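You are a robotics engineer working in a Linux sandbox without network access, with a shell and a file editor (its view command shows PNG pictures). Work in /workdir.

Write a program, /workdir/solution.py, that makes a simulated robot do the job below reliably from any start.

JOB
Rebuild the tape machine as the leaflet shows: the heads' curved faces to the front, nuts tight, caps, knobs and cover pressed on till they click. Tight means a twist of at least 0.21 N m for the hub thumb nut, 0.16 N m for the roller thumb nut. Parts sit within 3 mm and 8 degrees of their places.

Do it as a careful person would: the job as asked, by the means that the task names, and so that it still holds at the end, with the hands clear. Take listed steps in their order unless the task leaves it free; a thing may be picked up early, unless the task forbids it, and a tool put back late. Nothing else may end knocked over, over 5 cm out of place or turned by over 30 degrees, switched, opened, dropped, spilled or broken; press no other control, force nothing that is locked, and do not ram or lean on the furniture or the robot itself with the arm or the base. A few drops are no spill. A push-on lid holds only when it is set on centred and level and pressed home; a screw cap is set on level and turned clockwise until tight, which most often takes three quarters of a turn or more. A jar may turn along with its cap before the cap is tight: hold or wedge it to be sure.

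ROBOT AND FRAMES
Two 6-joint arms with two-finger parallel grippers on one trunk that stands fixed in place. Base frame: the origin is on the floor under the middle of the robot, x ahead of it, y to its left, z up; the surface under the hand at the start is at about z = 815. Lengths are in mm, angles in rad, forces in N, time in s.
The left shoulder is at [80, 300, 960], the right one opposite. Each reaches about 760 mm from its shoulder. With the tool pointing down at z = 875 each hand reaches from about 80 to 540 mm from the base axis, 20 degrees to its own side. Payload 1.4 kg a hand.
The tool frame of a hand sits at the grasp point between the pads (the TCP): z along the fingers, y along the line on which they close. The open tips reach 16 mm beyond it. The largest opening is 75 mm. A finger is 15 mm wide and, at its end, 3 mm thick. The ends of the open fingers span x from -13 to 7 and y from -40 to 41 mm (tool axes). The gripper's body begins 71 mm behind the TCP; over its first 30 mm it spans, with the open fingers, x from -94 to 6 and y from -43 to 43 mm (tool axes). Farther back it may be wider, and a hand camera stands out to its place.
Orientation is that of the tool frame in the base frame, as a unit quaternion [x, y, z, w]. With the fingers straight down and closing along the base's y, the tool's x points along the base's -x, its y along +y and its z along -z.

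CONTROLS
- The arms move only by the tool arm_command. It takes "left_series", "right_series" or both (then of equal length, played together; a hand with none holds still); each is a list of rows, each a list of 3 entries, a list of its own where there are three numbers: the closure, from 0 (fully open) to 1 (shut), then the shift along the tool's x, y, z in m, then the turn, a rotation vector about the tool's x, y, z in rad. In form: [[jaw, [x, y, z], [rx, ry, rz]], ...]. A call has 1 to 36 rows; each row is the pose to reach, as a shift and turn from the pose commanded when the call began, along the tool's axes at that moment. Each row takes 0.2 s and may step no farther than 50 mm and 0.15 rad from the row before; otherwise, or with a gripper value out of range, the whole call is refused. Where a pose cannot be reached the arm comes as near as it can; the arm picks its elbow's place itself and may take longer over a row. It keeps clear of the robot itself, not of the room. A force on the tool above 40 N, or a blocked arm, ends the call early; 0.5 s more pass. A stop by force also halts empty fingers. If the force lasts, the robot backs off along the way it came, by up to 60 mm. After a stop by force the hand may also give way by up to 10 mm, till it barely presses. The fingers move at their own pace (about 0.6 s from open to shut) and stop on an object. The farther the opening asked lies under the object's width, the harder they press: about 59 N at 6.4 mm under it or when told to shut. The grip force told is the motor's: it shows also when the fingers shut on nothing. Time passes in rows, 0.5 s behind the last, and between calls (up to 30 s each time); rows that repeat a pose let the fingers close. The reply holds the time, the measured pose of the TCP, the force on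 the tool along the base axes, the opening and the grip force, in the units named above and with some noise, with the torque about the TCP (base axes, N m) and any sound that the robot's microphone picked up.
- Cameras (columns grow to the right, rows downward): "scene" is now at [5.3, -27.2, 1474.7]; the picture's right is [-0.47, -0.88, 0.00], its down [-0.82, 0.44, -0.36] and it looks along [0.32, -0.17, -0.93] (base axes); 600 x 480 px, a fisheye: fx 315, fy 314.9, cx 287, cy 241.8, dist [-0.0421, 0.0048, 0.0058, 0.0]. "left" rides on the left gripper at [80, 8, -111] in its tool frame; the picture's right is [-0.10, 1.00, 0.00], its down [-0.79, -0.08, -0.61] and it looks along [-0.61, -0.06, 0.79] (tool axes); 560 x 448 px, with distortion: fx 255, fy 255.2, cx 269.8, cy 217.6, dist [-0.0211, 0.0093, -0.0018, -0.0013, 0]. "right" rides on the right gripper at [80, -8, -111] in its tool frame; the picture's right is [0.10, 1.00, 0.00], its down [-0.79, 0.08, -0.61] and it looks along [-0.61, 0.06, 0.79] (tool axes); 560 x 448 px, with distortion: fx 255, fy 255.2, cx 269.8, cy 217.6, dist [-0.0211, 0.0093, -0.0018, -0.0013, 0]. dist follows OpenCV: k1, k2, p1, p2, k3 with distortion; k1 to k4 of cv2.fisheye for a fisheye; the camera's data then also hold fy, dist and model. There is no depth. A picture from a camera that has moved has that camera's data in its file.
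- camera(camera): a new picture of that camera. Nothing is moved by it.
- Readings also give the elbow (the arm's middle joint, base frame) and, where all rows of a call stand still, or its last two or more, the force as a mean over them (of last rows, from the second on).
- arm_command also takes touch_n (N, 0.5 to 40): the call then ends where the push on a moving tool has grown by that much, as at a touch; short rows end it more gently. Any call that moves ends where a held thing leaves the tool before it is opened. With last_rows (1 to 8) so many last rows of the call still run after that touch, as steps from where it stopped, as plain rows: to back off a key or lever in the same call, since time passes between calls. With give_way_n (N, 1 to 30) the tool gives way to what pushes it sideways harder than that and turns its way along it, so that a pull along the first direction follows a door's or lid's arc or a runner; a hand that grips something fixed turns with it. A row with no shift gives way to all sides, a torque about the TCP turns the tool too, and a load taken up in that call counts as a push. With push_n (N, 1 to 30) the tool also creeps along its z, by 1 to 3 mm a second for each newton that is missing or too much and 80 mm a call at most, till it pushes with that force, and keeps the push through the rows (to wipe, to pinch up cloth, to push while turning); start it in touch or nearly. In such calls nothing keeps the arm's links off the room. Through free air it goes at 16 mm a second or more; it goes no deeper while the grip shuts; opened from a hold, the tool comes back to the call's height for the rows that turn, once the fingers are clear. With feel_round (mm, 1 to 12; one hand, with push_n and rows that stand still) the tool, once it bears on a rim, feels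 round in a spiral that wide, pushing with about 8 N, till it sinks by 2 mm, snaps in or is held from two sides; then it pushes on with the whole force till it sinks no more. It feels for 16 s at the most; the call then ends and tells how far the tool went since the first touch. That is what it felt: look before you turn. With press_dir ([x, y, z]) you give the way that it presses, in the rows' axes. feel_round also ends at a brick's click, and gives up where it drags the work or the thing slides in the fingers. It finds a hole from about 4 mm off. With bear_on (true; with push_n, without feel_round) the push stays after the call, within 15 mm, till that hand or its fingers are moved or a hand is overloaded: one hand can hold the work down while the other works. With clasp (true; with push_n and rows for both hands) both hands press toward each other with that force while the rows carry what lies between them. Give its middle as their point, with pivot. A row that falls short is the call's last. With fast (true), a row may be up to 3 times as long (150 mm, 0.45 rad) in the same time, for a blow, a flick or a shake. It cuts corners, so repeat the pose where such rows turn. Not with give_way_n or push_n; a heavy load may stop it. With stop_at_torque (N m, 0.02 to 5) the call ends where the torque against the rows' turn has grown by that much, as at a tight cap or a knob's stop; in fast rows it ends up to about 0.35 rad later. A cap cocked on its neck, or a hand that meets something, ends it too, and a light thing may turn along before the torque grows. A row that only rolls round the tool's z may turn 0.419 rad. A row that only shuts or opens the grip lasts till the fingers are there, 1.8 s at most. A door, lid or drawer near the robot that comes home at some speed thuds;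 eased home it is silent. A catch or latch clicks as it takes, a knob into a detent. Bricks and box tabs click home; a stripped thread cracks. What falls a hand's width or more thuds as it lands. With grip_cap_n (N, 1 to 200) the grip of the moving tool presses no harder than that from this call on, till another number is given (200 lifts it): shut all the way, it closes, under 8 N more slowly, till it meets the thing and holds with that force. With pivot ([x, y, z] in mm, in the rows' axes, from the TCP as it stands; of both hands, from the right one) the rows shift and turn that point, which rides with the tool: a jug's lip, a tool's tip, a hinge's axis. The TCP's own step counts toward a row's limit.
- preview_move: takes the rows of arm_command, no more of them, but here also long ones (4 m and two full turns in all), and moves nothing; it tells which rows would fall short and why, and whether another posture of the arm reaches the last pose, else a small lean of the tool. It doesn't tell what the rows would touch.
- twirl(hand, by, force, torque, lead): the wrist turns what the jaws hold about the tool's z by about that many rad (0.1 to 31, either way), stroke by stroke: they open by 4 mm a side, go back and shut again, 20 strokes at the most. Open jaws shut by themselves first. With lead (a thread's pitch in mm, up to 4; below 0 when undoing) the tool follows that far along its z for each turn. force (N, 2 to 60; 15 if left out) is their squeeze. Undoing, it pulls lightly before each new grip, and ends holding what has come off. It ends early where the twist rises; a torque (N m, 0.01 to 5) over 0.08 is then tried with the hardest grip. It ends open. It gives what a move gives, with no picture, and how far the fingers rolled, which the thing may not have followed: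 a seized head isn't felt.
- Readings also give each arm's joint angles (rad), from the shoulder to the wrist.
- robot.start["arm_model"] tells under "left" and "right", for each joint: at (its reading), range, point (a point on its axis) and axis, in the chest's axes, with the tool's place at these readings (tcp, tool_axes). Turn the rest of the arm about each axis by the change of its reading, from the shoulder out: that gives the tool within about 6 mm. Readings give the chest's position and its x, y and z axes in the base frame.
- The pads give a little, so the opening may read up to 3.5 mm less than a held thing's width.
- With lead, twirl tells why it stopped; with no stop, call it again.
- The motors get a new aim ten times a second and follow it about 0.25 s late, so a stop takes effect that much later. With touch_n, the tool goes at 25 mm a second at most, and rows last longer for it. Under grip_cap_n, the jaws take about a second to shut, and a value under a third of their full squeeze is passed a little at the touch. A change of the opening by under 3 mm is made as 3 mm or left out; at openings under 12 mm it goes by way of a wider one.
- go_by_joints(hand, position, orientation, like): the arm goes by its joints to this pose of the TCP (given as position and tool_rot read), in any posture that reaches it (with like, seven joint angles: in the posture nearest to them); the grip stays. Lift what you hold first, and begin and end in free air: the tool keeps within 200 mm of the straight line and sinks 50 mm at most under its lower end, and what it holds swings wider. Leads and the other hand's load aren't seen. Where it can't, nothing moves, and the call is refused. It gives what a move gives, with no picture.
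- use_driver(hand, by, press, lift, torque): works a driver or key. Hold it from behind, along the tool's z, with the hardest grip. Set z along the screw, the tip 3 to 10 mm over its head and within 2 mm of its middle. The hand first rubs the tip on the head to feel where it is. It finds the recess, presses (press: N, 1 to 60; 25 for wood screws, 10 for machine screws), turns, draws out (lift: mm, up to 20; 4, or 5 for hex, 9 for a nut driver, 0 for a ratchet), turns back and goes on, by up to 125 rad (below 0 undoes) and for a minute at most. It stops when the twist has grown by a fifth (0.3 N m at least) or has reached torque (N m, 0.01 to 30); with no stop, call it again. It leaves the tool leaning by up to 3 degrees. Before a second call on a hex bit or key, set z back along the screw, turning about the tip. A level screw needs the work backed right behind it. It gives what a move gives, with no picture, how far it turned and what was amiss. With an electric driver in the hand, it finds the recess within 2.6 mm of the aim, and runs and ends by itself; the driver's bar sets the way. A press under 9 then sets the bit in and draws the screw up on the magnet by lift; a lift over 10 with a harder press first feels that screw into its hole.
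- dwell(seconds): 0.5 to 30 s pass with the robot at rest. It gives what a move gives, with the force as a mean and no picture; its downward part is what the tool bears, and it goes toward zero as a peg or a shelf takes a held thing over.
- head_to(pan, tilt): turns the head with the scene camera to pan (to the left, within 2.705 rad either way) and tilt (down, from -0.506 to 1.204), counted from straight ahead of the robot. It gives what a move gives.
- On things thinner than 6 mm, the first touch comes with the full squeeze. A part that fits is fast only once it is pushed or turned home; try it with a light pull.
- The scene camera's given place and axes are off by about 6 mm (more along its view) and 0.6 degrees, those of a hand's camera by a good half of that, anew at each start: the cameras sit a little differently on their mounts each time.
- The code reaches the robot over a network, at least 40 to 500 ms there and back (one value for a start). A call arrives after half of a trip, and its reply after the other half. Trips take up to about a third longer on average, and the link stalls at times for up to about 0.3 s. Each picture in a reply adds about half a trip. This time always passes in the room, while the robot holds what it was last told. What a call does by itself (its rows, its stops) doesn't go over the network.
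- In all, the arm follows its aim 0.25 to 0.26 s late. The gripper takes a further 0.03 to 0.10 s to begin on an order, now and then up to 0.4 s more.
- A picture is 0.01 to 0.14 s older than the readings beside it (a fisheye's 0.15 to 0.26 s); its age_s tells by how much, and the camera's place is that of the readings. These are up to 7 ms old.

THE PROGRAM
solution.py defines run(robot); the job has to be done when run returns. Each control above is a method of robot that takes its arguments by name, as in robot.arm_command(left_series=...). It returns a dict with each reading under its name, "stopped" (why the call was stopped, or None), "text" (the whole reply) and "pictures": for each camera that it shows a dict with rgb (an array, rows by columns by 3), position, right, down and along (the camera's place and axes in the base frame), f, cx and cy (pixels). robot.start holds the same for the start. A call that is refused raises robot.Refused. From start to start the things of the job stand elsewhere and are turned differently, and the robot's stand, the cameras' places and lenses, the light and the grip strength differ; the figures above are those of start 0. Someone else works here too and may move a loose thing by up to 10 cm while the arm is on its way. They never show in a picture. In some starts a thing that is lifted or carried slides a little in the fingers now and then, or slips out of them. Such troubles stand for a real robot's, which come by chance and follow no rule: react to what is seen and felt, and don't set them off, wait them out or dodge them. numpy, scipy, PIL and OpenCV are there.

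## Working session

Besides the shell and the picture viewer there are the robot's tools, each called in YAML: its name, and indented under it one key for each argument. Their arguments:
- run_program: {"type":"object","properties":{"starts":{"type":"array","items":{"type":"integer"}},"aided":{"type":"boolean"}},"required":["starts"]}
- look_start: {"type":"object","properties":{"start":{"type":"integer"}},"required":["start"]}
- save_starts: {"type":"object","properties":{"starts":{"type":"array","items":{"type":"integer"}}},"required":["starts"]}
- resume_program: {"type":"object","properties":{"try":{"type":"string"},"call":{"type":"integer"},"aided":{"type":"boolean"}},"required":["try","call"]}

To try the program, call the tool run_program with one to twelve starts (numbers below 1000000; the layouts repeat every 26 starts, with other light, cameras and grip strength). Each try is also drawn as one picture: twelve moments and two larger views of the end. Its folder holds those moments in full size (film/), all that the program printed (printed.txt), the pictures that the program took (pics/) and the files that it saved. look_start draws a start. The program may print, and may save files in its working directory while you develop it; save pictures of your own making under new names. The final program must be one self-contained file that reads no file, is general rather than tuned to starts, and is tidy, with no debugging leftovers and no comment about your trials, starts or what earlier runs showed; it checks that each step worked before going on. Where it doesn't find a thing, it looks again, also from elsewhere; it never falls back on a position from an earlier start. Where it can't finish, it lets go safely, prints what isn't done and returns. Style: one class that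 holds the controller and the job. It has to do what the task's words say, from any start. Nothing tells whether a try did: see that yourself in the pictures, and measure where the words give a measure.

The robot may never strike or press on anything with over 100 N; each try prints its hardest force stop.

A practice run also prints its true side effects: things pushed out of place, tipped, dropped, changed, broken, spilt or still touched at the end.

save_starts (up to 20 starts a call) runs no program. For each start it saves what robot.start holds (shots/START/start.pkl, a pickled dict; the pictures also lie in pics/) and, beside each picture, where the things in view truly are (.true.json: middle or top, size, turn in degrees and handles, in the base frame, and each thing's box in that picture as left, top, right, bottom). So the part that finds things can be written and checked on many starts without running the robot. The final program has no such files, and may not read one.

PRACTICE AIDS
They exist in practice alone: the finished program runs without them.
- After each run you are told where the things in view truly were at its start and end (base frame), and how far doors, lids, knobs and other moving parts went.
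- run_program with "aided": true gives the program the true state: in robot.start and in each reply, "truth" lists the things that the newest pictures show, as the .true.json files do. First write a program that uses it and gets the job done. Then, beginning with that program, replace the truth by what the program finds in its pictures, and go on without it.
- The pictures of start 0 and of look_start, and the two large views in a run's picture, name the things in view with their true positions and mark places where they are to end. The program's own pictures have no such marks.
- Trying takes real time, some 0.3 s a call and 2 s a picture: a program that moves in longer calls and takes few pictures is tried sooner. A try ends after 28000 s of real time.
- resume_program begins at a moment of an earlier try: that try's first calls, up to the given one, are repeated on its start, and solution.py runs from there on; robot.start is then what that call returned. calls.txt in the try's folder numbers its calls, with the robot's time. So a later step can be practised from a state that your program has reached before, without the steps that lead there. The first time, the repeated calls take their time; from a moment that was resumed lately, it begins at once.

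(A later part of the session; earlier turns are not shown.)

```bash
cd /workdir/dev; cp -r src src_034; cp ../solution.py final_034.py; ls ../runs/034_start210; cat src/70_act*
```

```text
calls.txt
film
film.png
pics
printed.txt
solution.py

    # ------------------------------------------------------------------------------------------------------ measuring

    def fit_standing(self, view, part, frame, spreads, kind=None):
        """Fit a part that stands near a pose to a picture, with these doubts about its x, y, z and yaw."""
        kind = kind or part.kind
        edges = part_edges(kind, (inverse(frame) @ view.pose)[:3, 3])
        edges = edges[unblocked(carried(frame, edges[:, :3]), view.pose[:3, 3], self.solids(without=part), slack=6)]

        def frame_for(values):
            return pose(values[..., :3]) @ frame @ pose(axes=about(2, values[..., 3]))

        fit = fit_edges(view, lambda eye: edges, lambda values: swollen(frame_for(values), kind, values[..., 4]),
                        np.diag([*spreads[:3], spreads[3] if kind.box else 1e-3, SIZE_DOUBT]) ** 2,
                        reaches=(10, 7, 5, 3, 2, 2)[2 * (max(spreads) < 2.5):])
        fit.pose = frame_for(fit.values)
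        fit.merit = merit(view, kind, fit)
        return fit

    def measure(self, view, part, spread):
        """Correct a standing part's place, and the hand's height, by a picture.  Returns whether that shows it."""
        spreads = (spread, spread, np.clip(view.doubt[2], 0.4, 3.0), 0.15)
        turns = np.arange(12 if part.kind.upright is part.kind and part.kind.box and spread > 3 else 1) * np.pi / 6
        fit = max((self.fit_standing(view, part, part.pose @ pose(axes=about(2, turn)), spreads) for turn in turns),
                  key=lambda fit: fit.merit)
        if fit.share < 0.65 and fit.seen > 40:
            steps, rises = np.arange(-14, 15, 7), [0] if view.located else np.arange(-10, 11, 5)
            starts = pose(vectors(*np.meshgrid(steps, steps, rises)).reshape(-1, 3)) @ part.pose
            moved = max((self.fit_standing(view, part, start, (4, 4, spreads[2], 0.15)) for start in starts), key=lambda fit: fit.merit)
            fit = moved if moved.share > max(0.65, fit.share + 0.15) and moved.hits > fit.hits else fit
        say('  measure',view.call,view.located,view.doubt.round(1),(fit.pose-part.pose)[:3,3].round(1),fit.hits,fit.seen) #DBG
        if fit.share < 0.55 or fit.hits < 25:
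            return False
        level = pose((part.pose - fit.pose)[2, 3] * UP)
        part.pose, view.arm.offset = level @ fit.pose, level @ view.arm.offset
        return True

    def sits_home(self, arm, part):
        """Look how a part stands on its post, and return whether that is as it should."""
        kind, seat = part.kind, part.seat
        yaws = np.arange(4) * np.pi / 2 if kind.name in HEAD_HUES else [0.0]
        starts = seat @ pose(np.outer(np.arange(0, entry_height(seat) + 3, 3), UP)[:, None], about(2, yaws)).reshape(-1, 4, 4)
        for attempt in range(3):
            view = self.look_at(part, arm) if attempt else self.look(arm)
            fit, askew = (max((self.fit_standing(view, part, start, spreads) for start in starts), key=lambda fit: fit.merit)
                          for spreads in ((0.5, 0.5, 2, 0.03), (4, 4, 2, 0.12)))
            height = (fit.pose - seat)[2, 3]
            say('  height',view.call,view.located,height.round(1),'felt',(part.pose-seat)[2,3].round(1),fit.values[:2].round(1),heading_of(fit.pose).round(2),fit.hits,fit.seen,'askew',(askew.pose-seat)[:3,3].round(1),askew.hits,askew.seen,self.check(part)) #DBG
            if fit.share > max(0.55, askew.share - 0.2) and fit.hits >= 25:
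                part.pose = pose((*seat[:2, 3], fit.pose[2, 3]), fit.pose[:3, :3])
                return height < {"loose": 4.5, "click": 2.8 if kind.box else 3.5, "screw": 2.5}[kind.fit] and abs(heading_of(fit.pose)) < 0.5
            if attempt and view.located and askew.share > 0.65 and askew.hits >= 25:
                part.pose = askew.pose
                return False
        self.forget(part)
        raise Trouble(f"the {kind.name} is not seen on its post")

    def measure_held(self, view, part):
        """Fit a held part's pose in the hand to a picture.  It sits as it was gripped, unless that fits clearly worse."""
        kind, frame = part.kind, view.tool @ part.in_hand
        ahead = unit(np.cross(view.tool[:3, 1], frame[:3, 2]))
        middle = pose(carried(view.tool, PAD[None])[0], np.c_[ahead, np.cross(frame[:3, 2], ahead), frame[:3, 2]])

        def fitted(spreads, start=None, turn=0.0):
            def frame_for(values):
                return middle @ from_twist(values[..., :6]) @ inverse(middle) @ frame @ pose(axes=about(2, turn))

            fit = fit_edges(view, lambda eye: part_edges(kind, eye), lambda values: swollen(frame_for(values), kind, values[..., 6]),
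                            np.diag([*spreads, 0.03 if kind.box else 1e-3, SIZE_DOUBT]) ** 2, start, 0 * view.hidden, (6, 4, 3, 2, 2))
            fit.pose, fit.turn = frame_for(fit.values), turn
            return fit

        fit = max((fitted((1.5, 1.0, 1.2, 0.008, 0.01), turn=turn) for turn in np.arange(4 if kind.name in HEAD_HUES else 1) * np.pi / 2),
                  key=lambda fit: merit(view, kind, fit) * (0.7 if fit.turn else 1))
        if fit.share < 0.85 or np.linalg.norm(fit.values[:3]) > 2.5:
            slid = max((fitted((4.0, 1.0, 6.0, 0.008, 0.01), (x, 0, z, 0, 0, 0, 0), fit.turn)
                        for x in (0, -5, 5, -10, 10) for z in (0, -6, -12)), key=lambda fit: fit.hits)
            if slid.hits > fit.hits + 0.05 * fit.seen or slid.hits > 0.95 * fit.hits and slid.values[2] < -3:
                fit = slid
        if fit.share < 0.7:
            tilts = sorted(np.arange(-12, 13) * 0.09, key=abs)[:25 if kind is COVER else 9]
            tipped = max((fitted((3.0, 1.0, 4.0, 0.015, 0.3), (0, 0, z, 0, tilt, 0, 0), fit.turn) for z in (0, -6) for tilt in tilts),
                         key=lambda fit: fit.hits)
            if tipped.share > fit.share + 0.12:
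                fit = tipped
        say('  held',view.call,view.located,fit.values[:3].round(1),(fit.values[3:]*100).round(1),fit.hits,fit.seen,'TURNED'*bool(fit.turn)) #DBG
        if fit.share > 0.5:
            part.in_hand = inverse(view.tool) @ fit.pose
        return fit.share

    # ------------------------------------------------------------------------------------------------ moving one part

    def approach(self, part, pick):
        """Bring the open hand over a part and look at it.  Returns whether the grip that was planned still suits it."""
        arm, kind, planned = pick.arm, part.kind, part.pose

        def shows(view):
            coloured = self.sought(part) and part in self.observe(view)
            return part in self.parts and (self.measure(view, part, 4.0) or coloured)

        def inspect():
            for _ in range(2):
                if part in self.parts and shows(self.look_at(part, arm)):
                    return True
            self.forget(part)
            return False

        def unchanged():
            if kind is COVER and abs(heading_of(inverse(planned) @ part.pose)) > np.pi / 2:
                part.pose = part.pose @ pose(axes=about(2, np.pi))
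            change = to_twist(inverse(planned) @ part.pose)
            return part.kind is kind and np.linalg.norm(change[:3]) < 18 and abs(change[5]) < 0.3

        self.use(arm)
        if pick.blind and not (inspect() and unchanged()):
            return False
        arm.jaw = pick.opening
        self.travel(arm, pose(pick.out + 5 * UP) @ part.pose @ pick.hold)
        if not shows(self.look(arm)) and not pick.blind:
            if not (inspect() and unchanged()):
                return False
            arm.jaw = pick.opening
            self.travel(arm, pose(pick.out + 5 * UP) @ part.pose @ pick.hold)
            self.look(arm)
        if not (part in self.parts and unchanged()):
            return False
        way = angles_for(arm, pose(np.outer((0, 0.3, 0.6, 1), pick.out)) @ part.pose @ pick.hold)
        pick.gap = self.clearance(arm, way, pick.opening, self.solids(without=part)).min()
        return pick.gap > -part.moves and joint_room(arm, way).min() > 0

    def pick_up(self, part, pick):
        """Grip a part that the hand stands over, and begin to lift it."""
        arm, kind = pick.arm, part.kind
        room = min(pick.gap, (pick.opening - pick.width) / 2)
        self.settle(arm, pose(pick.out) @ part.pose @ pick.hold, np.clip(room - 3, 1.2, 3.0))
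        self.shift(arm, part.pose @ pick.hold)
        self.measure(self.look(arm), part, 2.0)
        goal = part.pose @ pick.hold
        say('  down',(goal - self.tool(arm))[:3, 3]) #DBG
        if 7 < self.distance_to(arm, goal) < 14:
            self.shift(arm, goal)
        if self.distance_to(arm, goal) > 7:
            self.move_straight(arm, pose(pick.out) @ self.relaxed(arm), 15)
            raise Trouble(f"the fingers did not come down round the {kind.name}")
        if self.distance_to(arm, goal) > 1.5:
            self.shift(arm, goal, wait=False)
        self.set_jaw(arm, 0)
        say('  grip',arm.opening,round(pick.width,1),(goal - self.tool(arm))[:3, 3]) #DBG
        if not (-4.5 - 4 * abs(pick.shift) < arm.opening - pick.width < 2.5
                or not (pick.square and kind is kind.upright) and arm.opening > 10):
            self.set_jaw(arm, pick.opening, wait=False)
            self.move_straight(arm, pose(pick.out) @ self.aimed(arm), 15)
            self.forget(part)
            raise Trouble(f"what the fingers met is not as wide as the {kind.name}")
        part.in_hand, part.handled, arm.load, arm.width = inverse(self.tool(arm)) @ part.pose, True, part, pick.width
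        part.in_hand[1, 3] = inverse(pick.hold)[1, 3]
        way = angles_for(arm, pose(np.outer((0.3, 0.6, 1), pick.out)) @ goal)
        if part.seat is not None:
            self.move_straight(arm, raised(self.aimed(arm), entry_height(part.seat) + 14 - (part.pose - part.seat)[2, 3]), 15, wait=False)
        elif self.clearance(arm, way, arm.opening, self.solids(), self.load_points(arm)).min() > 1:
            self.move_straight(arm, pose(pick.out) @ self.aimed(arm), 15, wait=False)
        part.seat = None

    def let_go(self, arm, part, frame):
        """Take the strain off the arm, open the fingers and draw them away upward."""
        self.move_straight(arm, raised(self.relaxed(arm), -1.0), 15, wait=False)
        self.set_jaw(arm, arm.opening + 9, wait=False)
        part.in_hand, part.pose, arm.load = None, frame, None
        self.move_straight(arm, raised(self.aimed(arm), part.kind.height + 5), 15)

    def put_down(self, arm, frame):
        """Stand the held part on the table or the panel."""
        part = arm.load
        self.travel(arm, raised(frame @ inverse(part.in_hand), 16))
        self.measure_held(self.look(arm), part)
        frame = frame @ pose(axes=about(2, np.round(heading_of(inverse(frame) @ self.held_pose(arm)) / (np.pi / 2)) * np.pi / 2))
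        self.shift(arm, raised(frame, -5) @ inverse(part.in_hand), 6)
        self.let_go(arm, part, pose((*self.held_pose(arm)[:2, 3], frame[2, 3]), frame[:3, :3]))
        part.moves, part.sharpness = part.moves + 1, 0.5

    def check_hold(self, view):
        part = view.arm.load
        if view.arm.opening < 5 or self.measure_held(view, part) < 0.45:
            raise Trouble(f"the {part.kind.name} does not sit well in the fingers")

    def regrip(self, arm, quarters, pitches, point=None):
        """Stand the held part, tipped by some quarter turns about the fingers' closing line; swing the opened hand round it
        to the first of some pitches that there is room for, and grip it again: near its top, or at a given point of it.

        Where the hand can't lean far enough, the part drops the last few degrees.
        """
        part, kind, solids, opening = arm.load, arm.load.kind, self.solids(), min(arm.width + 18, FULL_OPENING)
        across = part.in_hand[1, :3]
        lying = resting(kind, about(1, quarters * QUARTER) @ about(2, np.arctan2(across[0], across[1])))
        point = carried(lying, np.reshape(point or max(kind.height - 10, min(kind.height - 3, 12)) * UP, (1, 3)))[0]
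        if kind.box:
            point[2] = max(point[2], carried(lying, part_hull(kind))[:, 2].max() - 18.5)

        def swing(tilt=0.0):
            first = lying @ inverse(part.in_hand)
            first = first @ pose(PAD, about(1, tilt * np.sign(pitch_of(first)))) @ pose(-PAD)
            rest = pose(point, tool_axes(0, np.linspace(pitch_of(first), pitch, 7)[1:])) @ pose(-PAD)
            return off_the_ground(np.concatenate([first[None], rest]), np.array([2.5, 7, 7, 7, 7, 6, 3.5]))

        spots = pose(self.free_spots(30, solids, self.tool(arm)[:3, 3], count=30)[:, None], about(2, HEADINGS[::2])).reshape(-1, 4, 4)
        tilts, outs = np.arange(1 if kind is COVER and quarters % 2 else 4) * 0.07, np.tile(20 * UP, (len(spots), 1))
        for pitch in pitches:
            costs = np.array([self.rate(arm, spots @ swing(tilt)[0], outs, opening, solids) + 25 * tilt for tilt in tilts])
            costs += self.rate(arm, spots @ swing()[-1], outs, opening, solids)
            if np.isfinite(costs).any():
                break
        else:
            raise Trouble(f"there is no room to turn the {kind.name}")
        tilt, spot = tilts[np.argmin(costs.min(1))], spots[np.argmin(costs.min(0))]
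        say('== regrip',kind.name,arm.hand,self.robot.t,len(self.robot.log),quarters,pitch_of(lying@inverse(part.in_hand)).round(2),round(pitch,2),tilt,spot[:3,3].round(),costs.min()) #DBG
        self.use(arm)
        self.travel(arm, raised(spot @ swing(tilt)[0], 16))
        self.measure_held(self.look(arm), part)
        self.shift(arm, raised(spot @ swing(tilt)[0], -5), 6)
        say('  touch',(self.tool(arm)-spot@swing(tilt)[0])[:3,3],arm.force) #DBG
        spot[:3, 3] += np.maximum((self.tool(arm) - spot @ swing(tilt)[0])[:3, 3], (-np.inf, -np.inf, -2))
        tools = spot @ swing(tilt)
        self.move_straight(arm, raised(self.relaxed(arm), -1.0), 15, wait=False)
        try:
            self.set_jaw(arm, opening)
            self.note_bias(arm)
            self.follow(arm, angles_for(arm, arm.bias @ tools[1:]), 16)
            self.settle(arm, tools[-1], 2.0)
        finally:
            self.set_jaw(arm, 0)
            part.in_hand = inverse(self.tool(arm)) @ spot @ lying
            part.in_hand[1, 3] = 0
        say('  swung',(self.tool(arm)-tools[-1])[:3,3],arm.force,arm.opening) #DBG
        self.move_straight(arm, raised(self.aimed(arm), 45), 12)
        self.check_hold(self.look(arm))

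    def stow(self, arm, **options):
        """Stand the held part in a waiting place; first grip it anew till the fingers come from above."""
        part = arm.load
        for _ in range(4):
            pitch = pitch_of(inverse(part.in_hand))
            if LEAST_PITCH < pitch < 0.75:
                break
            quarters = np.ceil((pitch - MOST_PITCH - 0.2) / QUARTER) if pitch > 0 else np.floor((pitch - LEAST_PITCH + 0.2) / QUARTER)
            farthest = (MOST_PITCH + 0.1 * (part.kind is COVER), 0.0, LEAST_PITCH)[int(np.sign(quarters)) + 1]
            self.regrip(arm, quarters, farthest * np.array([1, 0.8, 0.6, 0.3]) + (quarters == 0) * np.sign(pitch) * np.array([0, 0.2, 0.4, 0.6]))
        frames, onward = self.waiting_places(part, pose(SEATS[part.kind.name][0]), **options)
        put = self.best_put(arm, inverse(part.in_hand), arm.width, frames, part.kind.height + 10, self.solids(), onward)
        if put.cost == np.inf:
            raise Trouble(f"the hand reaches no free place for the {part.kind.name}")
        self.use(arm)
        self.put_down(arm, put.frame)

    # ------------------------------------------------------------------------------------------------ fitting one part

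    def carrying(self, arm, seat, spot, heights):
        """Joint angles that bring the held part's foot to heights over a spot of its seat."""
        return angles_for(arm, arm.bias @ pose(vectors(*spot, heights)) @ seat @ inverse(arm.load.in_hand))

    def peck(self, arm, seat, touches, spot, level, lift):
        """Lift the held part, set it down on a spot of a level, and add to the touches where its foot has come to rest.

        Each joint comes from the same side every time, so that its friction leaves much the same lag, which is
        allowed for from then on.
        """
        path = self.carrying(arm, seat, spot, level + np.r_[lift, np.linspace(lift / 2, -PECK_DEPTH, 5)])
        path[0] -= 0.0015 * lift * np.where(path[-1] < path[0] - 0.002, -1, 1)
        clear = max(0, level + lift / 2 - (inverse(arm.bias) @ self.aimed(arm) @ arm.load.in_hand - seat)[2, 3])
        self.follow(arm, np.array([angles_for(arm, raised(self.aimed(arm), clear)), path[0]]), 25, path[1:])
        landed = (self.held_pose(arm) - seat)[:3, 3]
        arm.bias = pose((*np.clip(spot - landed[:2], -3.5, 3.5) / (1.2 + len(touches) ** 0.7), 0)) @ arm.bias
        touches.append(landed)
        say('  peck',np.array(spot),landed,round(level,1),arm.force[2]) #DBG

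    def seek_hole(self, arm, seat, touches, middle, doubt, lift, tries):
        """Peck at the likeliest spots till the held part sinks in.  Each touch on top rules out the spot where it was."""
        offsets = SEARCH_SPOTS - middle
        for _ in range(tries):
            chances = (1 + np.einsum("xyi,ij,xyj->xy", offsets, np.linalg.inv(doubt), offsets) / 4) ** -3
            top = top_level(touches)
            for touch in touches:
                near = np.exp(-(np.linalg.norm(SEARCH_SPOTS - touch[:2], axis=2) / 1.2) ** 4)
                chances *= 0.02 + near if touch[2] < top - SUNK_IN else 1 - 0.9 * near
            self.peck(arm, seat, touches, SEARCH_SPOTS.reshape(-1, 2)[np.argmax(gaussian_filter(chances, 3.5))], top, lift)
            if touches[-1][2] < top - SUNK_IN:
                return True
        return False

    def thread_on(self, arm, seat, attempt):
        """Feel for the post with the held part, and return whether it has gone on.

        The first touch is made beside the post's middle, to feel its height.  The camera judges distance worst: what
        the height was out by moves the guess along its line of sight, and the doubt is longest along that line.
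        """
        part, entry, touches, error = arm.load, entry_height(seat), [], 0.0
        view = self.look(arm)
        if self.measure_held(view, part) < 0.45 or np.linalg.norm(to_twist(inverse(seat) @ self.held_pose(arm))[3:]) > 0.6:
            raise Trouble(f"the {part.kind.name} does not sit well in the fingers")
        sight = unit((view.tool @ part.in_hand - view.pose)[:3, 3])
        self.note_bias(arm)
        self.peck(arm, seat, touches, 6 * (np.array([1, 0]) if part.kind.box else (-1) ** attempt * unit(view.tool[:2, 1])), entry, 9)
        if touches[0][2] > entry - 6.5:
            middle = sight[:2] * (0.25 + 0.49 * (entry - touches[0][2])) / max(np.hypot(*sight[:2]), 0.5)
            doubt = (0.8 ** 2 * np.eye(2) + 0.7 ** 2 * np.outer(sight[:2], sight[:2])) * (1 + attempt)
            if not self.seek_hole(arm, seat, touches, middle, doubt, 9, 11):
                return False
            error = top_level(touches) - entry
            say('  IN',part.kind.name,len(touches),'sight',sight,'across',unit(view.tool[:2,1]),'middle',middle,'landed',touches[-1],'top',round(error,2)) #DBG
        elif np.hypot(*touches[0][:2]) > 3.5:
            return False
        correction = pose((*-touches[-1][:2] * (part.kind is not COVER), -error))
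        part.in_hand = inverse(self.tool(arm)) @ correction @ self.held_pose(arm)
        return True

    def slide_down(self, arm, seat):
        """Take the held part down its post; where it catches on a shoulder, feel for the way over that.

        Returns the height that it has got to.
        """
        landed = (self.held_pose(arm) - seat)[:3, 3] * UP
        for _ in range(5):
            aim = max(landed[2] - 26, -8)
            self.follow(arm, self.carrying(arm, seat, landed[:2] / 2, np.array([aim])), 6)
            landed = (self.held_pose(arm) - seat)[:3, 3]
            say('  home',landed,arm.force) #DBG
            if landed[2] > max(aim + 7, 3.3 if arm.load.kind is COVER else 11):
                touches = [landed]
                found = self.seek_hole(arm, seat, touches, np.zeros(2), np.eye(2), 3, 6)
                landed = touches[-1]
                if not found:
                    break
            elif aim < -4:
                break
        return landed[2]

    def set_on_post(self, arm, seat):
        """Carry the held part to its seat and leave it there, as far down as it goes.  Caps and knobs are pressed on."""
        part, kind, entry = arm.load, arm.load.kind, entry_height(seat)
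        frame = self.best_seating(arm, inverse(part.in_hand), arm.width, kind, seat, self.solids()).frame
        self.clicked = False
        for attempt in range(3):
            self.travel(arm, raised(frame @ inverse(part.in_hand), entry + 12))
            if self.thread_on(arm, frame, attempt) and (kind.fit == "screw" or self.slide_down(arm, frame) < entry - 5):
                break
            self.move_straight(arm, raised(self.relaxed(arm), entry + 22 - (self.held_pose(arm) - seat)[2, 3]), 15, wait=False)
        else:
            raise Trouble(f"the {kind.name} did not go onto its post")
        part.seat, frame = seat, raised(frame, (self.held_pose(arm) - seat)[2, 3])
        if kind.fit == "click" and not kind.box:
            self.bear_down(arm, frame[:3, 3] + kind.height / 2 * UP, np.inf)
        self.let_go(arm, part, frame)

    def turning_arc(self, kind, seat):
        """The hand that can turn a nut farthest in one stroke, and its tool's poses along that stroke."""
        headings, solids, best = -np.arange(0, 4 * np.pi, ARC_STEP), self.solids(), (-np.inf, None, None)
        solids = [solid for solid in solids if np.hypot(*(solid[:2] - seat[:2, 3])) > 3 or solid[7] < seat[2, 3] + 1]
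        for arm in self.arms.values():
            for pitch in PITCHES[3:]:
                tools = seat @ holds(kind, headings, pitch, STYLES[0])[0]
                angles = angles_for(arm, tools)
                free = (joint_room(arm, angles) > 0.12) & (joint_room(arm, angles_for(arm, raised(tools, 35))) > 0.03)
                if free.any():
                    free[free] = self.clearance(arm, angles[free], kind.grip + 12, solids) > 2
                ends = np.flatnonzero(np.diff(np.r_[False, free, False])).reshape(-1, 2)
                for first, last in ends:
                    score = min((last - first) * ARC_STEP, 2.7) * (1 - 0.3 * abs(pitch)) * (1 + 0.15 * (arm is self.working))
                    spare = max(0, (last - first - 54) // 2)
                    if score > best[0]:
                        best = (score, arm, tools[first + spare:last - spare])
        if best[0] < 0.2:
            raise Trouble("no hand can turn the nut")
        return best[1:]

    def twist_felt(self, arm, seat):
        """The torque on the hand about an upright axis."""
        lever = self.deck[:3, :3] @ (self.tool(arm) - seat)[:3, 3] / 1000
        return (arm.moment + np.cross(lever, arm.force))[2]

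    def tighten(self, part):
        """Turn a nut clockwise, stroke by stroke, and return whether it has come tight.

        The strokes are brisk while the nut stands high, then watchful, and once the twist rises they are cut into
        small steps till it is well over the mark.
        """
        kind, seat = part.kind, part.seat
        arm, arc = self.turning_arc(kind, seat)
        height, at, lead = (part.pose - seat)[2, 3], len(arc) // 2, ARC_STEP * kind.pitch / (2 * np.pi)
        say('  arc',arm.hand,len(arc)*ARC_STEP,np.arccos(-arc[0,2,2]).round(2),height.round(1)) #DBG
        self.use(arm)
        arm.jaw = kind.grip + 12
        self.travel(arm, raised(arc[at], height + 18))
        self.look(arm)
        self.settle(arm, raised(arc[at], height + 16), 1.5)
        self.shift(arm, raised(arc[at], height), wait=False)
        arc = inverse(arm.offset) @ arc
        self.set_jaw(arm, 0)
        free, wary, firm, turned = [0.06], 0, 0, 0.0
        while firm < 8 and turned < 70 and abs(arm.opening - kind.grip + 1) < 4:
            brisk = not wary and height - len(arc) * lead > 1.2
            if at == len(arc) - 1:
                at = 0
                self.set_jaw(arm, kind.grip + 12, wait=False)
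                self.follow(arm, angles_for(arm, raised(arc[::-1], height)), 56, wait=False, fast=True)
                self.set_jaw(arm, 0, wait=not brisk, fast=True)
            last = min(at + 2, len(arc) - 1) if wary else len(arc) - 1
            path = angles_for(arm, raised(arc[at + 1:last + 1], height - (3 if turned < 4 else 1)))
            if brisk:
                self.follow(arm, path, 56, fast=True)
            elif wary:
                self.follow(arm, path, 28)
            elif self.follow(arm, path, 28, may_stop=True, stop_at_torque=0.35):
                wary, last = 4, at + np.argmin(np.abs(wrap(heading_of(arc[at:]) - heading_of(true_tool(arm, arm.angles)))))
            twist = self.twist_felt(arm, seat) - np.median(free)
            if not wary:
                free.append(twist + np.median(free))
            wary = 4 if twist > 0.17 else max(wary - 1, 0)
            firm = firm + (4 if twist > 0.42 else 1) if twist > 1.5 * kind.torque else 0
            turned, height, at = turned + (last - at) * ARC_STEP, max(0, height - (last - at) * lead), last
            part.pose = raised(seat, height)
            say('  turn',round(turned,1),'h',round(height,1),'twist',twist.round(2),np.median(free).round(2),(self.tool(arm)-arm.offset@arc[at])[:3,3].round(1),arm.opening,wary) #DBG
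        self.let_go(arm, part, part.pose)
        return self.sits_home(arm, part) and firm >= 8

    @staticmethod
    def bearing(arm, angles, point):
        """How far beyond these angles the joints must be told to go for the tool to bear down on a point with 1 N."""
        tools = true_tool(arm, angles + np.vstack([np.zeros(6), 1e-5 * np.eye(6)]))
        moves = carried(tools[1:] @ inverse(tools[0]), point[None])[:, 0] - point
        return -moves[:, 2] / 1e-5 / 1000 / JOINT_STIFFNESS

    def bear_down(self, arm, point, leeway):
        """Press down on a point, harder and harder, till it clicks or the tool has slid by the leeway; then ease off."""
        angles, start, last = arm_angles(arm, arm.aim), self.aimed(arm), 0
        push = self.bearing(arm, angles, point)
        for force in (13, 20, 26, 31, 36, 41, 46):
            stopped = self.follow(arm, angles + np.outer(np.linspace(last, force, 5)[1:], push), 10, may_stop=True)
            last, slid = force, np.linalg.norm((self.tool(arm) - inverse(arm.bias) @ start)[:2, 3])
            say('  push',force,(self.tool(arm)-inverse(arm.bias)@start)[:3,3].round(1),arm.force,stopped,self.clicked) #DBG
            if self.clicked or stopped or slid > leeway:
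                break
        self.follow(arm, np.linspace(arm_angles(arm, arm.aim), arm.angles, 8)[1:], 25)

    def press_home(self, part):
        """Press on a part's top with the shut fingers, and return whether it has clicked."""
        top, solids = part.pose[:3, 3] + part.kind.height * UP, self.solids(without=part)
        heading, pitch = (a.ravel() for a in np.meshgrid(HEADINGS, np.arange(-3, 8) / 10))
        corners = vectors(np.interp(pitch, (-0.1, 0.1), (-5, 5.5)), 0, FINGER_TIP)
        tools = pose(top, tool_axes(heading, pitch)) @ pose(-corners)
        options = []
        for arm in self.arms.values():
            costs = self.rate(arm, tools, np.tile(15 * UP, (len(tools), 1)), 0, solids) + 2 * (arm is not self.working)
            for i in np.argsort(costs)[:60]:
                angles = angles_for(arm, tools[i])
                pressing = angles + 38 * self.bearing(arm, angles, top)
                options.append((costs[i] + max(3 - min(joint_room(arm, pressing) * 100, body_room(arm, pressing)), 0), arm, tools[i]))
        cost, arm, tool = min(options, key=lambda option: option[0])
        self.use(arm)
        arm.jaw = 0
        self.travel(arm, raised(tool, 12))
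        self.look(arm)
        self.settle(arm, raised(tool, 10), 1.5)
        self.shift(arm, tool, wait=False)
        self.bear_down(arm, top, (part.kind.box or [part.kind.radius])[0] - 3)
        self.move_straight(arm, raised(self.relaxed(arm), 30), 15)
        return self.sits_home(arm, part) and self.clicked
```

View /workdir/runs/034_start210/film.png

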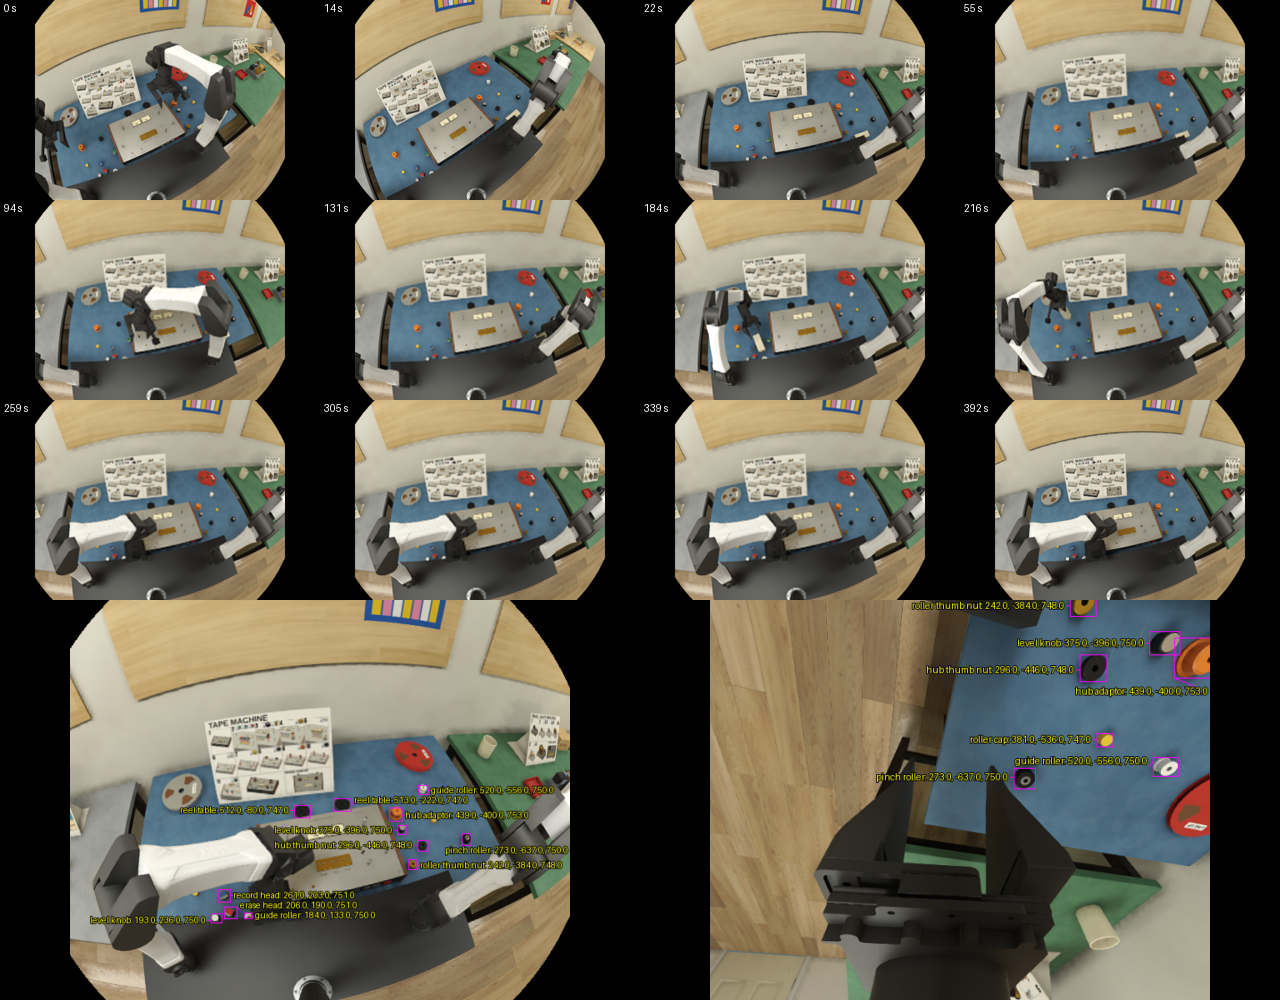

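```bash
cd /workdir/dev; cat src/50_class*; grep -n "def " src/60_plan* src/55_see* | cut -d: -f3- 
```

```text
class TapeMachineJob:
    """The controller of both arms and the job they do."""

    def __init__(self, robot):
        self.robot = robot
        self.arms = {hand: self.describe_arm(hand) for hand in HANDS}
        self.parts, self.lost = [], set()
        self.fixtures = machine_solids() + [block(0, 0, 2000, 2000, TABLE - 100, TABLE)]
        self.table = self.fixtures[-1]
        self.deck = self.shelf = self.working = self.spots = self.sharpness = self.surveyed = self.bare_panel = None
        self.clicked = False
        self.note_readings(robot.start)
        for arm in self.arms.values():
            arm.aim = arm.told = arm.reading

    # ------------------------------------------------------------------------------------------------------ readings

    def describe_arm(self, hand):
        start = self.robot.start
        model = start["arm_model"][hand]
        used = [0, 1, 3, 4, 5, 6]
        points = np.array(model["point"])[used] + start["chest position"]
        axes = unit(np.array(model["axis"])[used])
        tool = pose(np.add(model["tcp"], start["chest position"]),
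                    Rotation.from_matrix(np.transpose(model["tool_axes"])).as_matrix())
        wrist = points[4] + axes[4] * ((points[5] - points[4]) @ axes[4])
        arm = Record(hand=hand, side=1 if hand == "left" else -1, foot=np.r_[points[0, :2], points[1, 2]],
                     shoulder=np.linalg.norm((points[1] - points[0])[:2]),
                     links=np.linalg.norm(np.diff([*points[1:4], wrist], axis=0), axis=1),
                     hand_offset=(tool[:3, 3] - wrist) @ tool[:3, :3], mount=from_twist(CAMERA_MOUNTS[hand]),
                     base=pose((0, 0, -PANEL_HEIGHT)), errors=0 * ARM_ERRORS, spread=np.diag(ARM_ERRORS ** 2),
                     sightings=[], finger_sightings=[], offset=np.eye(4), jaw=FULL_OPENING, load=None, width=0.0,
                     rows=[], bias=np.eye(4), fell_short=False, viewpoints=None, last_view=None)
        senses = np.sign([axes[0, 2], 1, 1, 1, axes[4] @ np.cross(axes[3], points[3] - wrist), -axes[5] @ tool[:3, 2]])
        ends = np.array(model["range"])[used].T - np.array(model["at"])[used]
        arm.limits = np.sort(arm_angles(arm, tool) + senses * ends, axis=0)
        arm.limits[0, 2] = STRAIGHTEST_ELBOW
        return arm

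    def note_readings(self, reply):
        for hand, arm in self.arms.items():
            arm.reading = pose(reply[hand + "_position"], Rotation.from_quat(reply[hand + "_tool_rot"]).as_matrix())
            arm.angles = arm_angles(arm, arm.reading)
            arm.opening = reply[hand + "_gripper_width"]
            arm.force, arm.moment = np.array(reply[hand + "_contact_force"]), np.array(reply[hand + "_moment"])
        self.clicked |= any(sound in reply["text"].partition("heard")[2] for sound in ("snap", "click"))
        return reply

    @staticmethod
    def tool(arm):
        return arm.offset @ true_tool(arm, arm.angles)

    @staticmethod
    def aimed(arm):
        """Where the tool would truly be if the arm stood just as it was last told."""
        return true_tool(arm, arm_angles(arm, arm.aim))

    @staticmethod
    def relaxed(arm):
        """The pose to ask for to take all strain off the arm."""
        return true_tool(arm, arm.angles)

    def distance_to(self, arm, goal):
        return np.linalg.norm((goal - self.tool(arm))[:3, 3])

    def holder(self):
        return next((arm for arm in self.arms.values() if arm.load), None)

    def held_pose(self, arm):
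        return self.tool(arm) @ arm.load.in_hand

    @staticmethod
    def load_points(arm):
        return arm.load and carried(arm.load.in_hand, part_hull(arm.load.kind))

    # -------------------------------------------------------------------------------------------------------- motion

    def send(self, arm, aims, wait=True, may_stop=False, **options):
        """Play poses of the base frame, one a row.  Without wait they are kept back, to go out with the next ones.

        Returns whether the robot stopped short of their end.
        """
        arm.rows += [(float(1 - arm.jaw / FULL_OPENING), aim) for aim in aims]
        arm.aim = aims[-1]
        while wait and arm.rows:
            twists = to_twist(inverse(arm.told) @ np.array([aim for _, aim in arm.rows[:36]]))
            count = np.argmax(np.r_[np.linalg.norm(twists[:, 3:], axis=1), np.inf] > 2.95)
            rows, arm.rows = arm.rows[:count], arm.rows[count:]
            series = [[jaw, (twist[:3] / 1000).tolist(), twist[3:].tolist()] for (jaw, _), twist in zip(rows, twists)]
            try:
                reply = self.note_readings(self.robot.arm_command(**{arm.hand + "_series": series}, **options))
            except self.robot.Refused as refusal:
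                arm.rows, arm.aim = [], arm.told
                raise Trouble(f"a move was refused: {refusal}")
            arm.told = rows[-1][1]
            arm.fell_short |= "out of reach" in reply["text"]
            if "out of reach" in reply["text"]: say('  SHORT',reply["text"].partition("the arm can:")[2].split('\n')[0]) #DBG
            if reply["stopped"]:
                arm.rows, arm.aim, arm.told = [], arm.reading, arm.reading
                if may_stop:
                    return True
                raise Trouble(reply["stopped"])
        return False

    def follow(self, arm, path, pace=45.0, ending=(), **options):
        """Run through joint angles, given close together, at up to pace mm a row, easing in and out.

        The ending holds joint angles for rows that follow as they are.
        """
        aims = np.concatenate([[arm.aim], arm_frames(arm, within_reach(arm, path))[0]])
        steps = to_twist(inverse(aims[:-1]) @ aims[1:])
        costs = np.maximum(np.linalg.norm(steps[:, :3], axis=1) / pace,
                           np.linalg.norm(steps[:, 3:], axis=1) / np.minimum(0.4 if options.get("fast") else 0.14, pace / 200))
        covered = np.r_[0, np.cumsum(costs + 1e-9)]
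        speeds = np.r_[0.5, np.ones(max(0, int(np.ceil(covered[-1] - 1.35)))), 0.6, 0.25]
        marks = np.interp(np.cumsum(speeds) / speeds.sum() * covered[-1], covered, np.arange(len(covered)))
        index = np.minimum(marks.astype(int), len(steps) - 1)
        rows = aims[index] @ from_twist(steps[index] * (marks - index)[:, None])
        return self.send(arm, np.concatenate([rows, arm_frames(arm, within_reach(arm, np.reshape(ending, (-1, 6))))[0]]), **options)

    def move_straight(self, arm, goal, pace=25.0, shake=False, **options):
        """With shake, a dying shake at the end frees the joints from their friction."""
        path = angles_for(arm, between(self.aimed(arm), goal, np.linspace(0.1, 1, 10)))
        ending = path[-1] + np.outer([1.5, 1.5, -1.1, -1.1, 0.8, 0.8, -0.5, -0.5, 0.25, 0], DITHER) if shake else ()
        return self.follow(arm, path, pace, ending, **options)

    def note_bias(self, arm):
        """Note by how much the arm's aim lies off its tool, while that stands in free air."""
        arm.bias = self.aimed(arm) @ inverse(self.tool(arm))

    def shift(self, arm, goal, pace=12.0, **options):
        """Move by as much as the tool truly is from a goal."""
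        self.note_bias(arm)
        return self.move_straight(arm, arm.bias @ goal, pace, **options)

    def settle(self, arm, goal, tolerance):
        """Bring the tool to a pose in free air, exactly above all in x and y."""
        for attempt in range(4):
            miss = (goal - self.tool(arm))[:3, 3]
            say('    settle',miss) #DBG
            if np.hypot(*miss[:2]) < tolerance and abs(miss[2]) < 4 or attempt == 3:
                return
            self.shift(arm, between(self.tool(arm), goal, 0.8 if attempt else 1.0), shake=True)

    def set_jaw(self, arm, opening, **options):
        arm.jaw = float(np.clip(opening, 0, FULL_OPENING))
        return self.send(arm, np.array([arm.aim] * 2), **options)

    @staticmethod
    def parking_angles(arm):
        return arm_angles(arm, pose(arm.foot + about(2, 1.45 * arm.side) @ (250, 0, 35), tool_axes(1.45 * arm.side, 0)))

    # ------------------------------------------------------------------------------------------ pictures, calibration

    def take_picture(self, camera):
        picture = self.robot.camera(camera=camera)["pictures"][camera]
        axes = Rotation.from_matrix(np.transpose([picture["right"], picture["down"], picture["along"]])).as_matrix()
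        image = np.asarray(picture["rgb"], np.float32)
        return Record(image=image, told=pose(picture["position"], axes), hidden=np.zeros(image.shape[:2], np.uint8),
                      focal=np.array([picture["f"], picture.get("fy", picture["f"])]),
                      centre=np.array([picture["cx"], picture["cy"]]), fisheye=picture.get("model") == "fisheye",
                      distortion=np.array(picture.get("dist", np.zeros(5)), float), located=False, doubt=np.full(3, 10.0), arm=None)

    @staticmethod
    def camera_pose(arm, angles, errors):
        return true_tool(arm, angles, errors) @ true_mount(arm, errors[..., 16:22])

    def camera_slopes(self, arm, angles):
        """The camera's poses at these readings, and how each moves with each of the arm's errors."""
        nudges = np.vstack([0 * ARM_ERRORS, np.diag(ARM_ERRORS * 1e-3)])
        poses = self.camera_pose(arm, angles[:, None], arm.errors + nudges)
        slopes = to_twist(inverse(poses[:, :1]) @ poses[:, 1:]) / (ARM_ERRORS * 1e-3)[:, None]
        return poses[:, 0], np.swapaxes(slopes, 1, 2)

    @staticmethod
    def play_spread(slopes):
        by_play = slopes[..., 6:12] * JOINT_PLAY
        return by_play @ np.swapaxes(by_play, -1, -2) + np.diag([0.2] * 3 + [0.0007] * 3) ** 2

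    def calibrate(self, arm):
        """Fit the arm's errors to all the camera poses that the deck has shown."""
        angles, seen, spreads = (np.reshape([sighting[i] for sighting in arm.sightings], (-1, *shape))
                                 for i, shape in enumerate([(6,), (4, 4), (6, 6)]))
        for _ in range(3):
            poses, slopes = self.camera_slopes(arm, angles)
            misses = to_twist(inverse(poses) @ seen)
            weights = np.linalg.inv(spreads + self.play_spread(slopes))
            weights /= 1 + (np.einsum("ni,nij,nj->n", misses, weights, misses) * (len(angles) > 6) / 40)[:, None, None]
            information = np.diag(ARM_ERRORS ** -2.0) + np.einsum("nia,nij,njb->ab", slopes, weights, slopes)
            pull = np.einsum("nia,nij,nj->a", slopes, weights, misses) - arm.errors / ARM_ERRORS ** 2
            if arm.finger_sightings:
                mounts, spreads_of_mounts = zip(*arm.finger_sightings)
                weight = np.linalg.inv(np.mean(spreads_of_mounts, 0) + np.diag([0.3] * 3 + [0.002] * 3) ** 2)
                information[16:22, 16:22] += weight
                pull[16:22] += weight @ (np.median(mounts, 0) - arm.errors[16:22])
            arm.spread = np.linalg.inv(information)
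            arm.errors = arm.errors + arm.spread @ pull

    def locate(self, view, spread):
        """Correct a view's pose by the deck's edges.  Returns the fit, or None where too little of the deck shows."""
        def deck_for(twist):
            return view.pose @ inverse(from_twist(twist)) @ inverse(view.pose)

        edges, fit = deck_edges(view.pose[:3, 3]), None
        edges = edges[unblocked(edges[:, :3], view.pose[:3, 3], self.solids(fixed=False), 2)]
        if np.sqrt(np.trace(spread[3:, 3:])) + np.sqrt(np.trace(spread[:3, :3])) / 400 < 0.03:
            fit = fit_edges(view, lambda eye: edges, deck_for, spread * 4)
        if fit is None or fit.seen > 60 and fit.share < 0.6:
            wider = spread + np.diag([2.5] * 3 + [0.006] * 3) ** 2
            fit = fit_edges(view, lambda eye: edges, deck_for, wider * 4, search_edges(view, edges, deck_for, wider))
        fit = fit if fit.hits >= 50 and fit.share >= 0.6 else None
        if fit:
            view.pose = view.pose @ from_twist(fit.values)
        ahead = view.pose[:3, :3] @ np.c_[np.eye(3), np.cross(np.eye(3), 140 * UP).T]
        view.doubt = np.sqrt(np.diag(ahead @ (fit.spread if fit else spread * 4) @ ahead.T))
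        view.located = bool(fit) and (view.fisheye or view.doubt.max() < 0.8)
        return fit

    def sight_fingers(self, arm, view):
        """Learn from the fingers' outlines how the camera sits on its hand."""
        view.pose = np.eye(4)
        edges = finger_edges(arm.opening)
        fit = fit_edges(view, lambda eye: edges, lambda errors: inverse(true_mount(arm, errors)),
                        np.diag(ARM_ERRORS[16:22] * 1.3) ** 2, arm.errors[16:22], reaches=(14, 10, 6, 4, 2, 2))
        if fit.share > 0.7:
            arm.finger_sightings.append((fit.values, fit.spread))
            self.calibrate(arm)

    def look(self, arm):
        """A picture from a hand, with the camera's and the tool's true poses."""
        view = self.take_picture(arm.hand)
        angles = arm_angles(arm, view.told @ inverse(arm.mount))
        if arm.load is None and arm.opening > 30 and len(arm.finger_sightings) < 5:
            self.sight_fingers(arm, view)
        (camera,), (slopes,) = self.camera_slopes(arm, angles[None])
        view.arm, view.pose, view.tool = arm, arm.offset @ camera, arm.offset @ true_tool(arm, angles)
        view.hidden = outlines(view, [carried(view.tool, body) for body in gripper_bodies(arm.opening)], 3)
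        if arm.load:
            hull = carried(view.tool @ arm.load.in_hand, part_hull(arm.load.kind))
            view.hidden |= outlines(view, [np.vstack([hull, hull - 6 * UP])], 6)
        expected = view.pose
        fit = self.locate(view, slopes @ arm.spread @ slopes.T + self.play_spread(slopes))
        if fit:
            view.tool = view.pose @ inverse(expected) @ view.tool
            arm.sightings.append((angles, view.pose, np.linalg.inv(fit.information + np.diag([1e-3] * 3 + [10] * 3))))
            self.calibrate(arm)
        view.angles, view.fit, arm.offset, arm.last_view = angles, fit, view.tool @ inverse(true_tool(arm, angles)), view
        return view

    def look_with_head(self, pan, tilt):
        self.note_readings(self.robot.head_to(pan=float(pan), tilt=float(tilt)))
        self.note_readings(self.robot.dwell(seconds=0.5))
        view = self.take_picture("scene")
        view.pose = view.told if self.deck is None else inverse(self.deck) @ view.told
        return view

    def find_deck(self):
        """Look about for the machine and make its frame the frame of all work."""
        pattern = np.full((76, 116, 3), (55, 100, 140), np.float32)
        for colour, x, y, deep, wide in (((130, 80, 55), 0, 0, 125, 200), ((170, 168, 155), 0, 0, 125, 188),
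                                         ((170, 125, 25), -40, 0, 17, 50), ((235, 230, 190), 60, 0, 15, 55)):
            pattern[round(38 + (x - deep) / 4):round(38 + (x + deep) / 4),
                    round(58 + (y - wide) / 4):round(58 + (y + wide) / 4)] = colour
        for pan, tilt in ((0, 0.95), (0.5, 0.95), (-0.5, 0.95), (0, 0.6)):
            view = self.look_with_head(pan, tilt)
            grid, matches = plan_grid((0, -800), (1000, 800), 4, PANEL_HEIGHT), []
            for turn in np.arange(-0.6, 0.61, 0.04):
                points = grid @ about(2, turn).T
                match = cv2.matchTemplate(sample(view.image, project(view, points)), pattern, cv2.TM_CCOEFF_NORMED)
                row, column = np.unravel_index(np.argmax(match), match.shape)
                matches.append((match.max(), pose(points[row + 38, column + 58], about(2, turn))))
            view.pose = inverse(max(matches, key=lambda match: match[0])[1]) @ view.told
            if self.locate(view, np.diag([8] * 3 + [0.015] * 3) ** 2):
                deck = view.told @ inverse(view.pose)
                self.deck = pose((*deck[:2, 3], PANEL_HEIGHT), about(2, heading_of(deck)))
                for arm in self.arms.values():
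                    arm.base = inverse(self.deck)
                self.shelf = self.find_shelf(view)
                self.fixtures.append(self.shelf)
                return
        raise Trouble("the tape machine was not found")

    def find_shelf(self, view):
        """The robot's shelf as a solid, placed by its front edge in a picture."""
        def base_for(values):
            return inverse(self.deck) @ pose(vectors(values[..., 0], 0, 0), about(2, values[..., 1]))

        front, wide, foot, top = SHELF
        edges = straight_edge((front, -260, top), (front, 260, top), 120, (1, 0, 0))
        fit = max((fit_edges(view, lambda eye: edges, base_for, np.diag([8, 0.015]) ** 2, (x, 0), reaches=(3, 3, 2))
                   for x in (0, -6, 6, -12, 12)), key=lambda fit: fit.hits)
        base = base_for(fit.values * (fit.share > 0.8))
        return block(*base[:2, 3], front, wide, foot - PANEL_HEIGHT, top - PANEL_HEIGHT, heading_of(base))

    def solids(self, without=None, fixed=True):
    def solids_at_turn(self, part):
    def reaches(self, places):
    def walls(self):
    def clearance(arm, angles, opening, solids, load=None, most=12.0):
    def rate(self, arm, tools, outs, openings, solids, limits=np.inf):
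    def picks(self, kind, frame, solids, most=1e3, styles=STYLES):
    def best_put(self, arm, hold, width, frames, rise, solids, extra=0.0):
    def best_seating(self, arm, hold, width, kind, seat, solids):
    def direct_move(self, picks, kind, seat, solids):
    def free_spots(self, radius, solids, near, panel=True, count=12):
    def waiting_places(self, part, seat, panel=True, raker=None):
    def relay_move(self, part, picks, seat, **options):
    def plan_move(self, part, seat):
    def climb(arm, path, height, gaps_at):
    def travel(self, arm, goal):
        def gaps_at(angles):
    def use(self, arm):
    def park(self, arm):
    def sought(part):
    def blockers(self, view):
    def observe(self, view):
    def wanted(self, kind):
    def forget(self, part, *frames, lost=True):
    def survey_with_head(self):
    def search_panel(self, view, kind):
    def in_doubt(self, part):
    def examine(self, part):
    def on_table(self, points, margin):
    def viewpoints(self, arm):
    def look_for(self, points, wanted=0.0, arms=None):
    def survey_with_hands(self):
    def look_at(self, part, arm=None):
    def loose_parts(self, *kinds):
    def take_stock(self, *kinds):
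```

```bash
cd /workdir/dev; tail -32 ../runs/034_start210/calls.txt | cut -c1-220
```

```text
134 354.5 s arm_command
135 355.7 s arm_command
136 356.9 s arm_command
137 358.1 s arm_command
138 359.3 s arm_command
139 360.5 s arm_command
140 361.7 s arm_command
141 362.9 s arm_command
142 364.1 s arm_command
143 365.4 s arm_command
144 366.6 s arm_command
145 367.8 s arm_command
146 369.0 s arm_command
147 370.2 s arm_command
148 371.4 s arm_command
149 372.6 s arm_command
150 373.9 s arm_command
151 375.1 s arm_command
152 376.3 s arm_command
153 377.5 s arm_command
154 378.7 s arm_command
155 379.9 s arm_command
156 381.1 s arm_command
157 382.4 s arm_command
158 383.6 s arm_command
159 384.8 s arm_command
160 386.0 s arm_command
161 387.2 s arm_command
162 388.3 s arm_command
163 389.5 s arm_command
164 390.7 s arm_command
165 391.9 s arm_command
```

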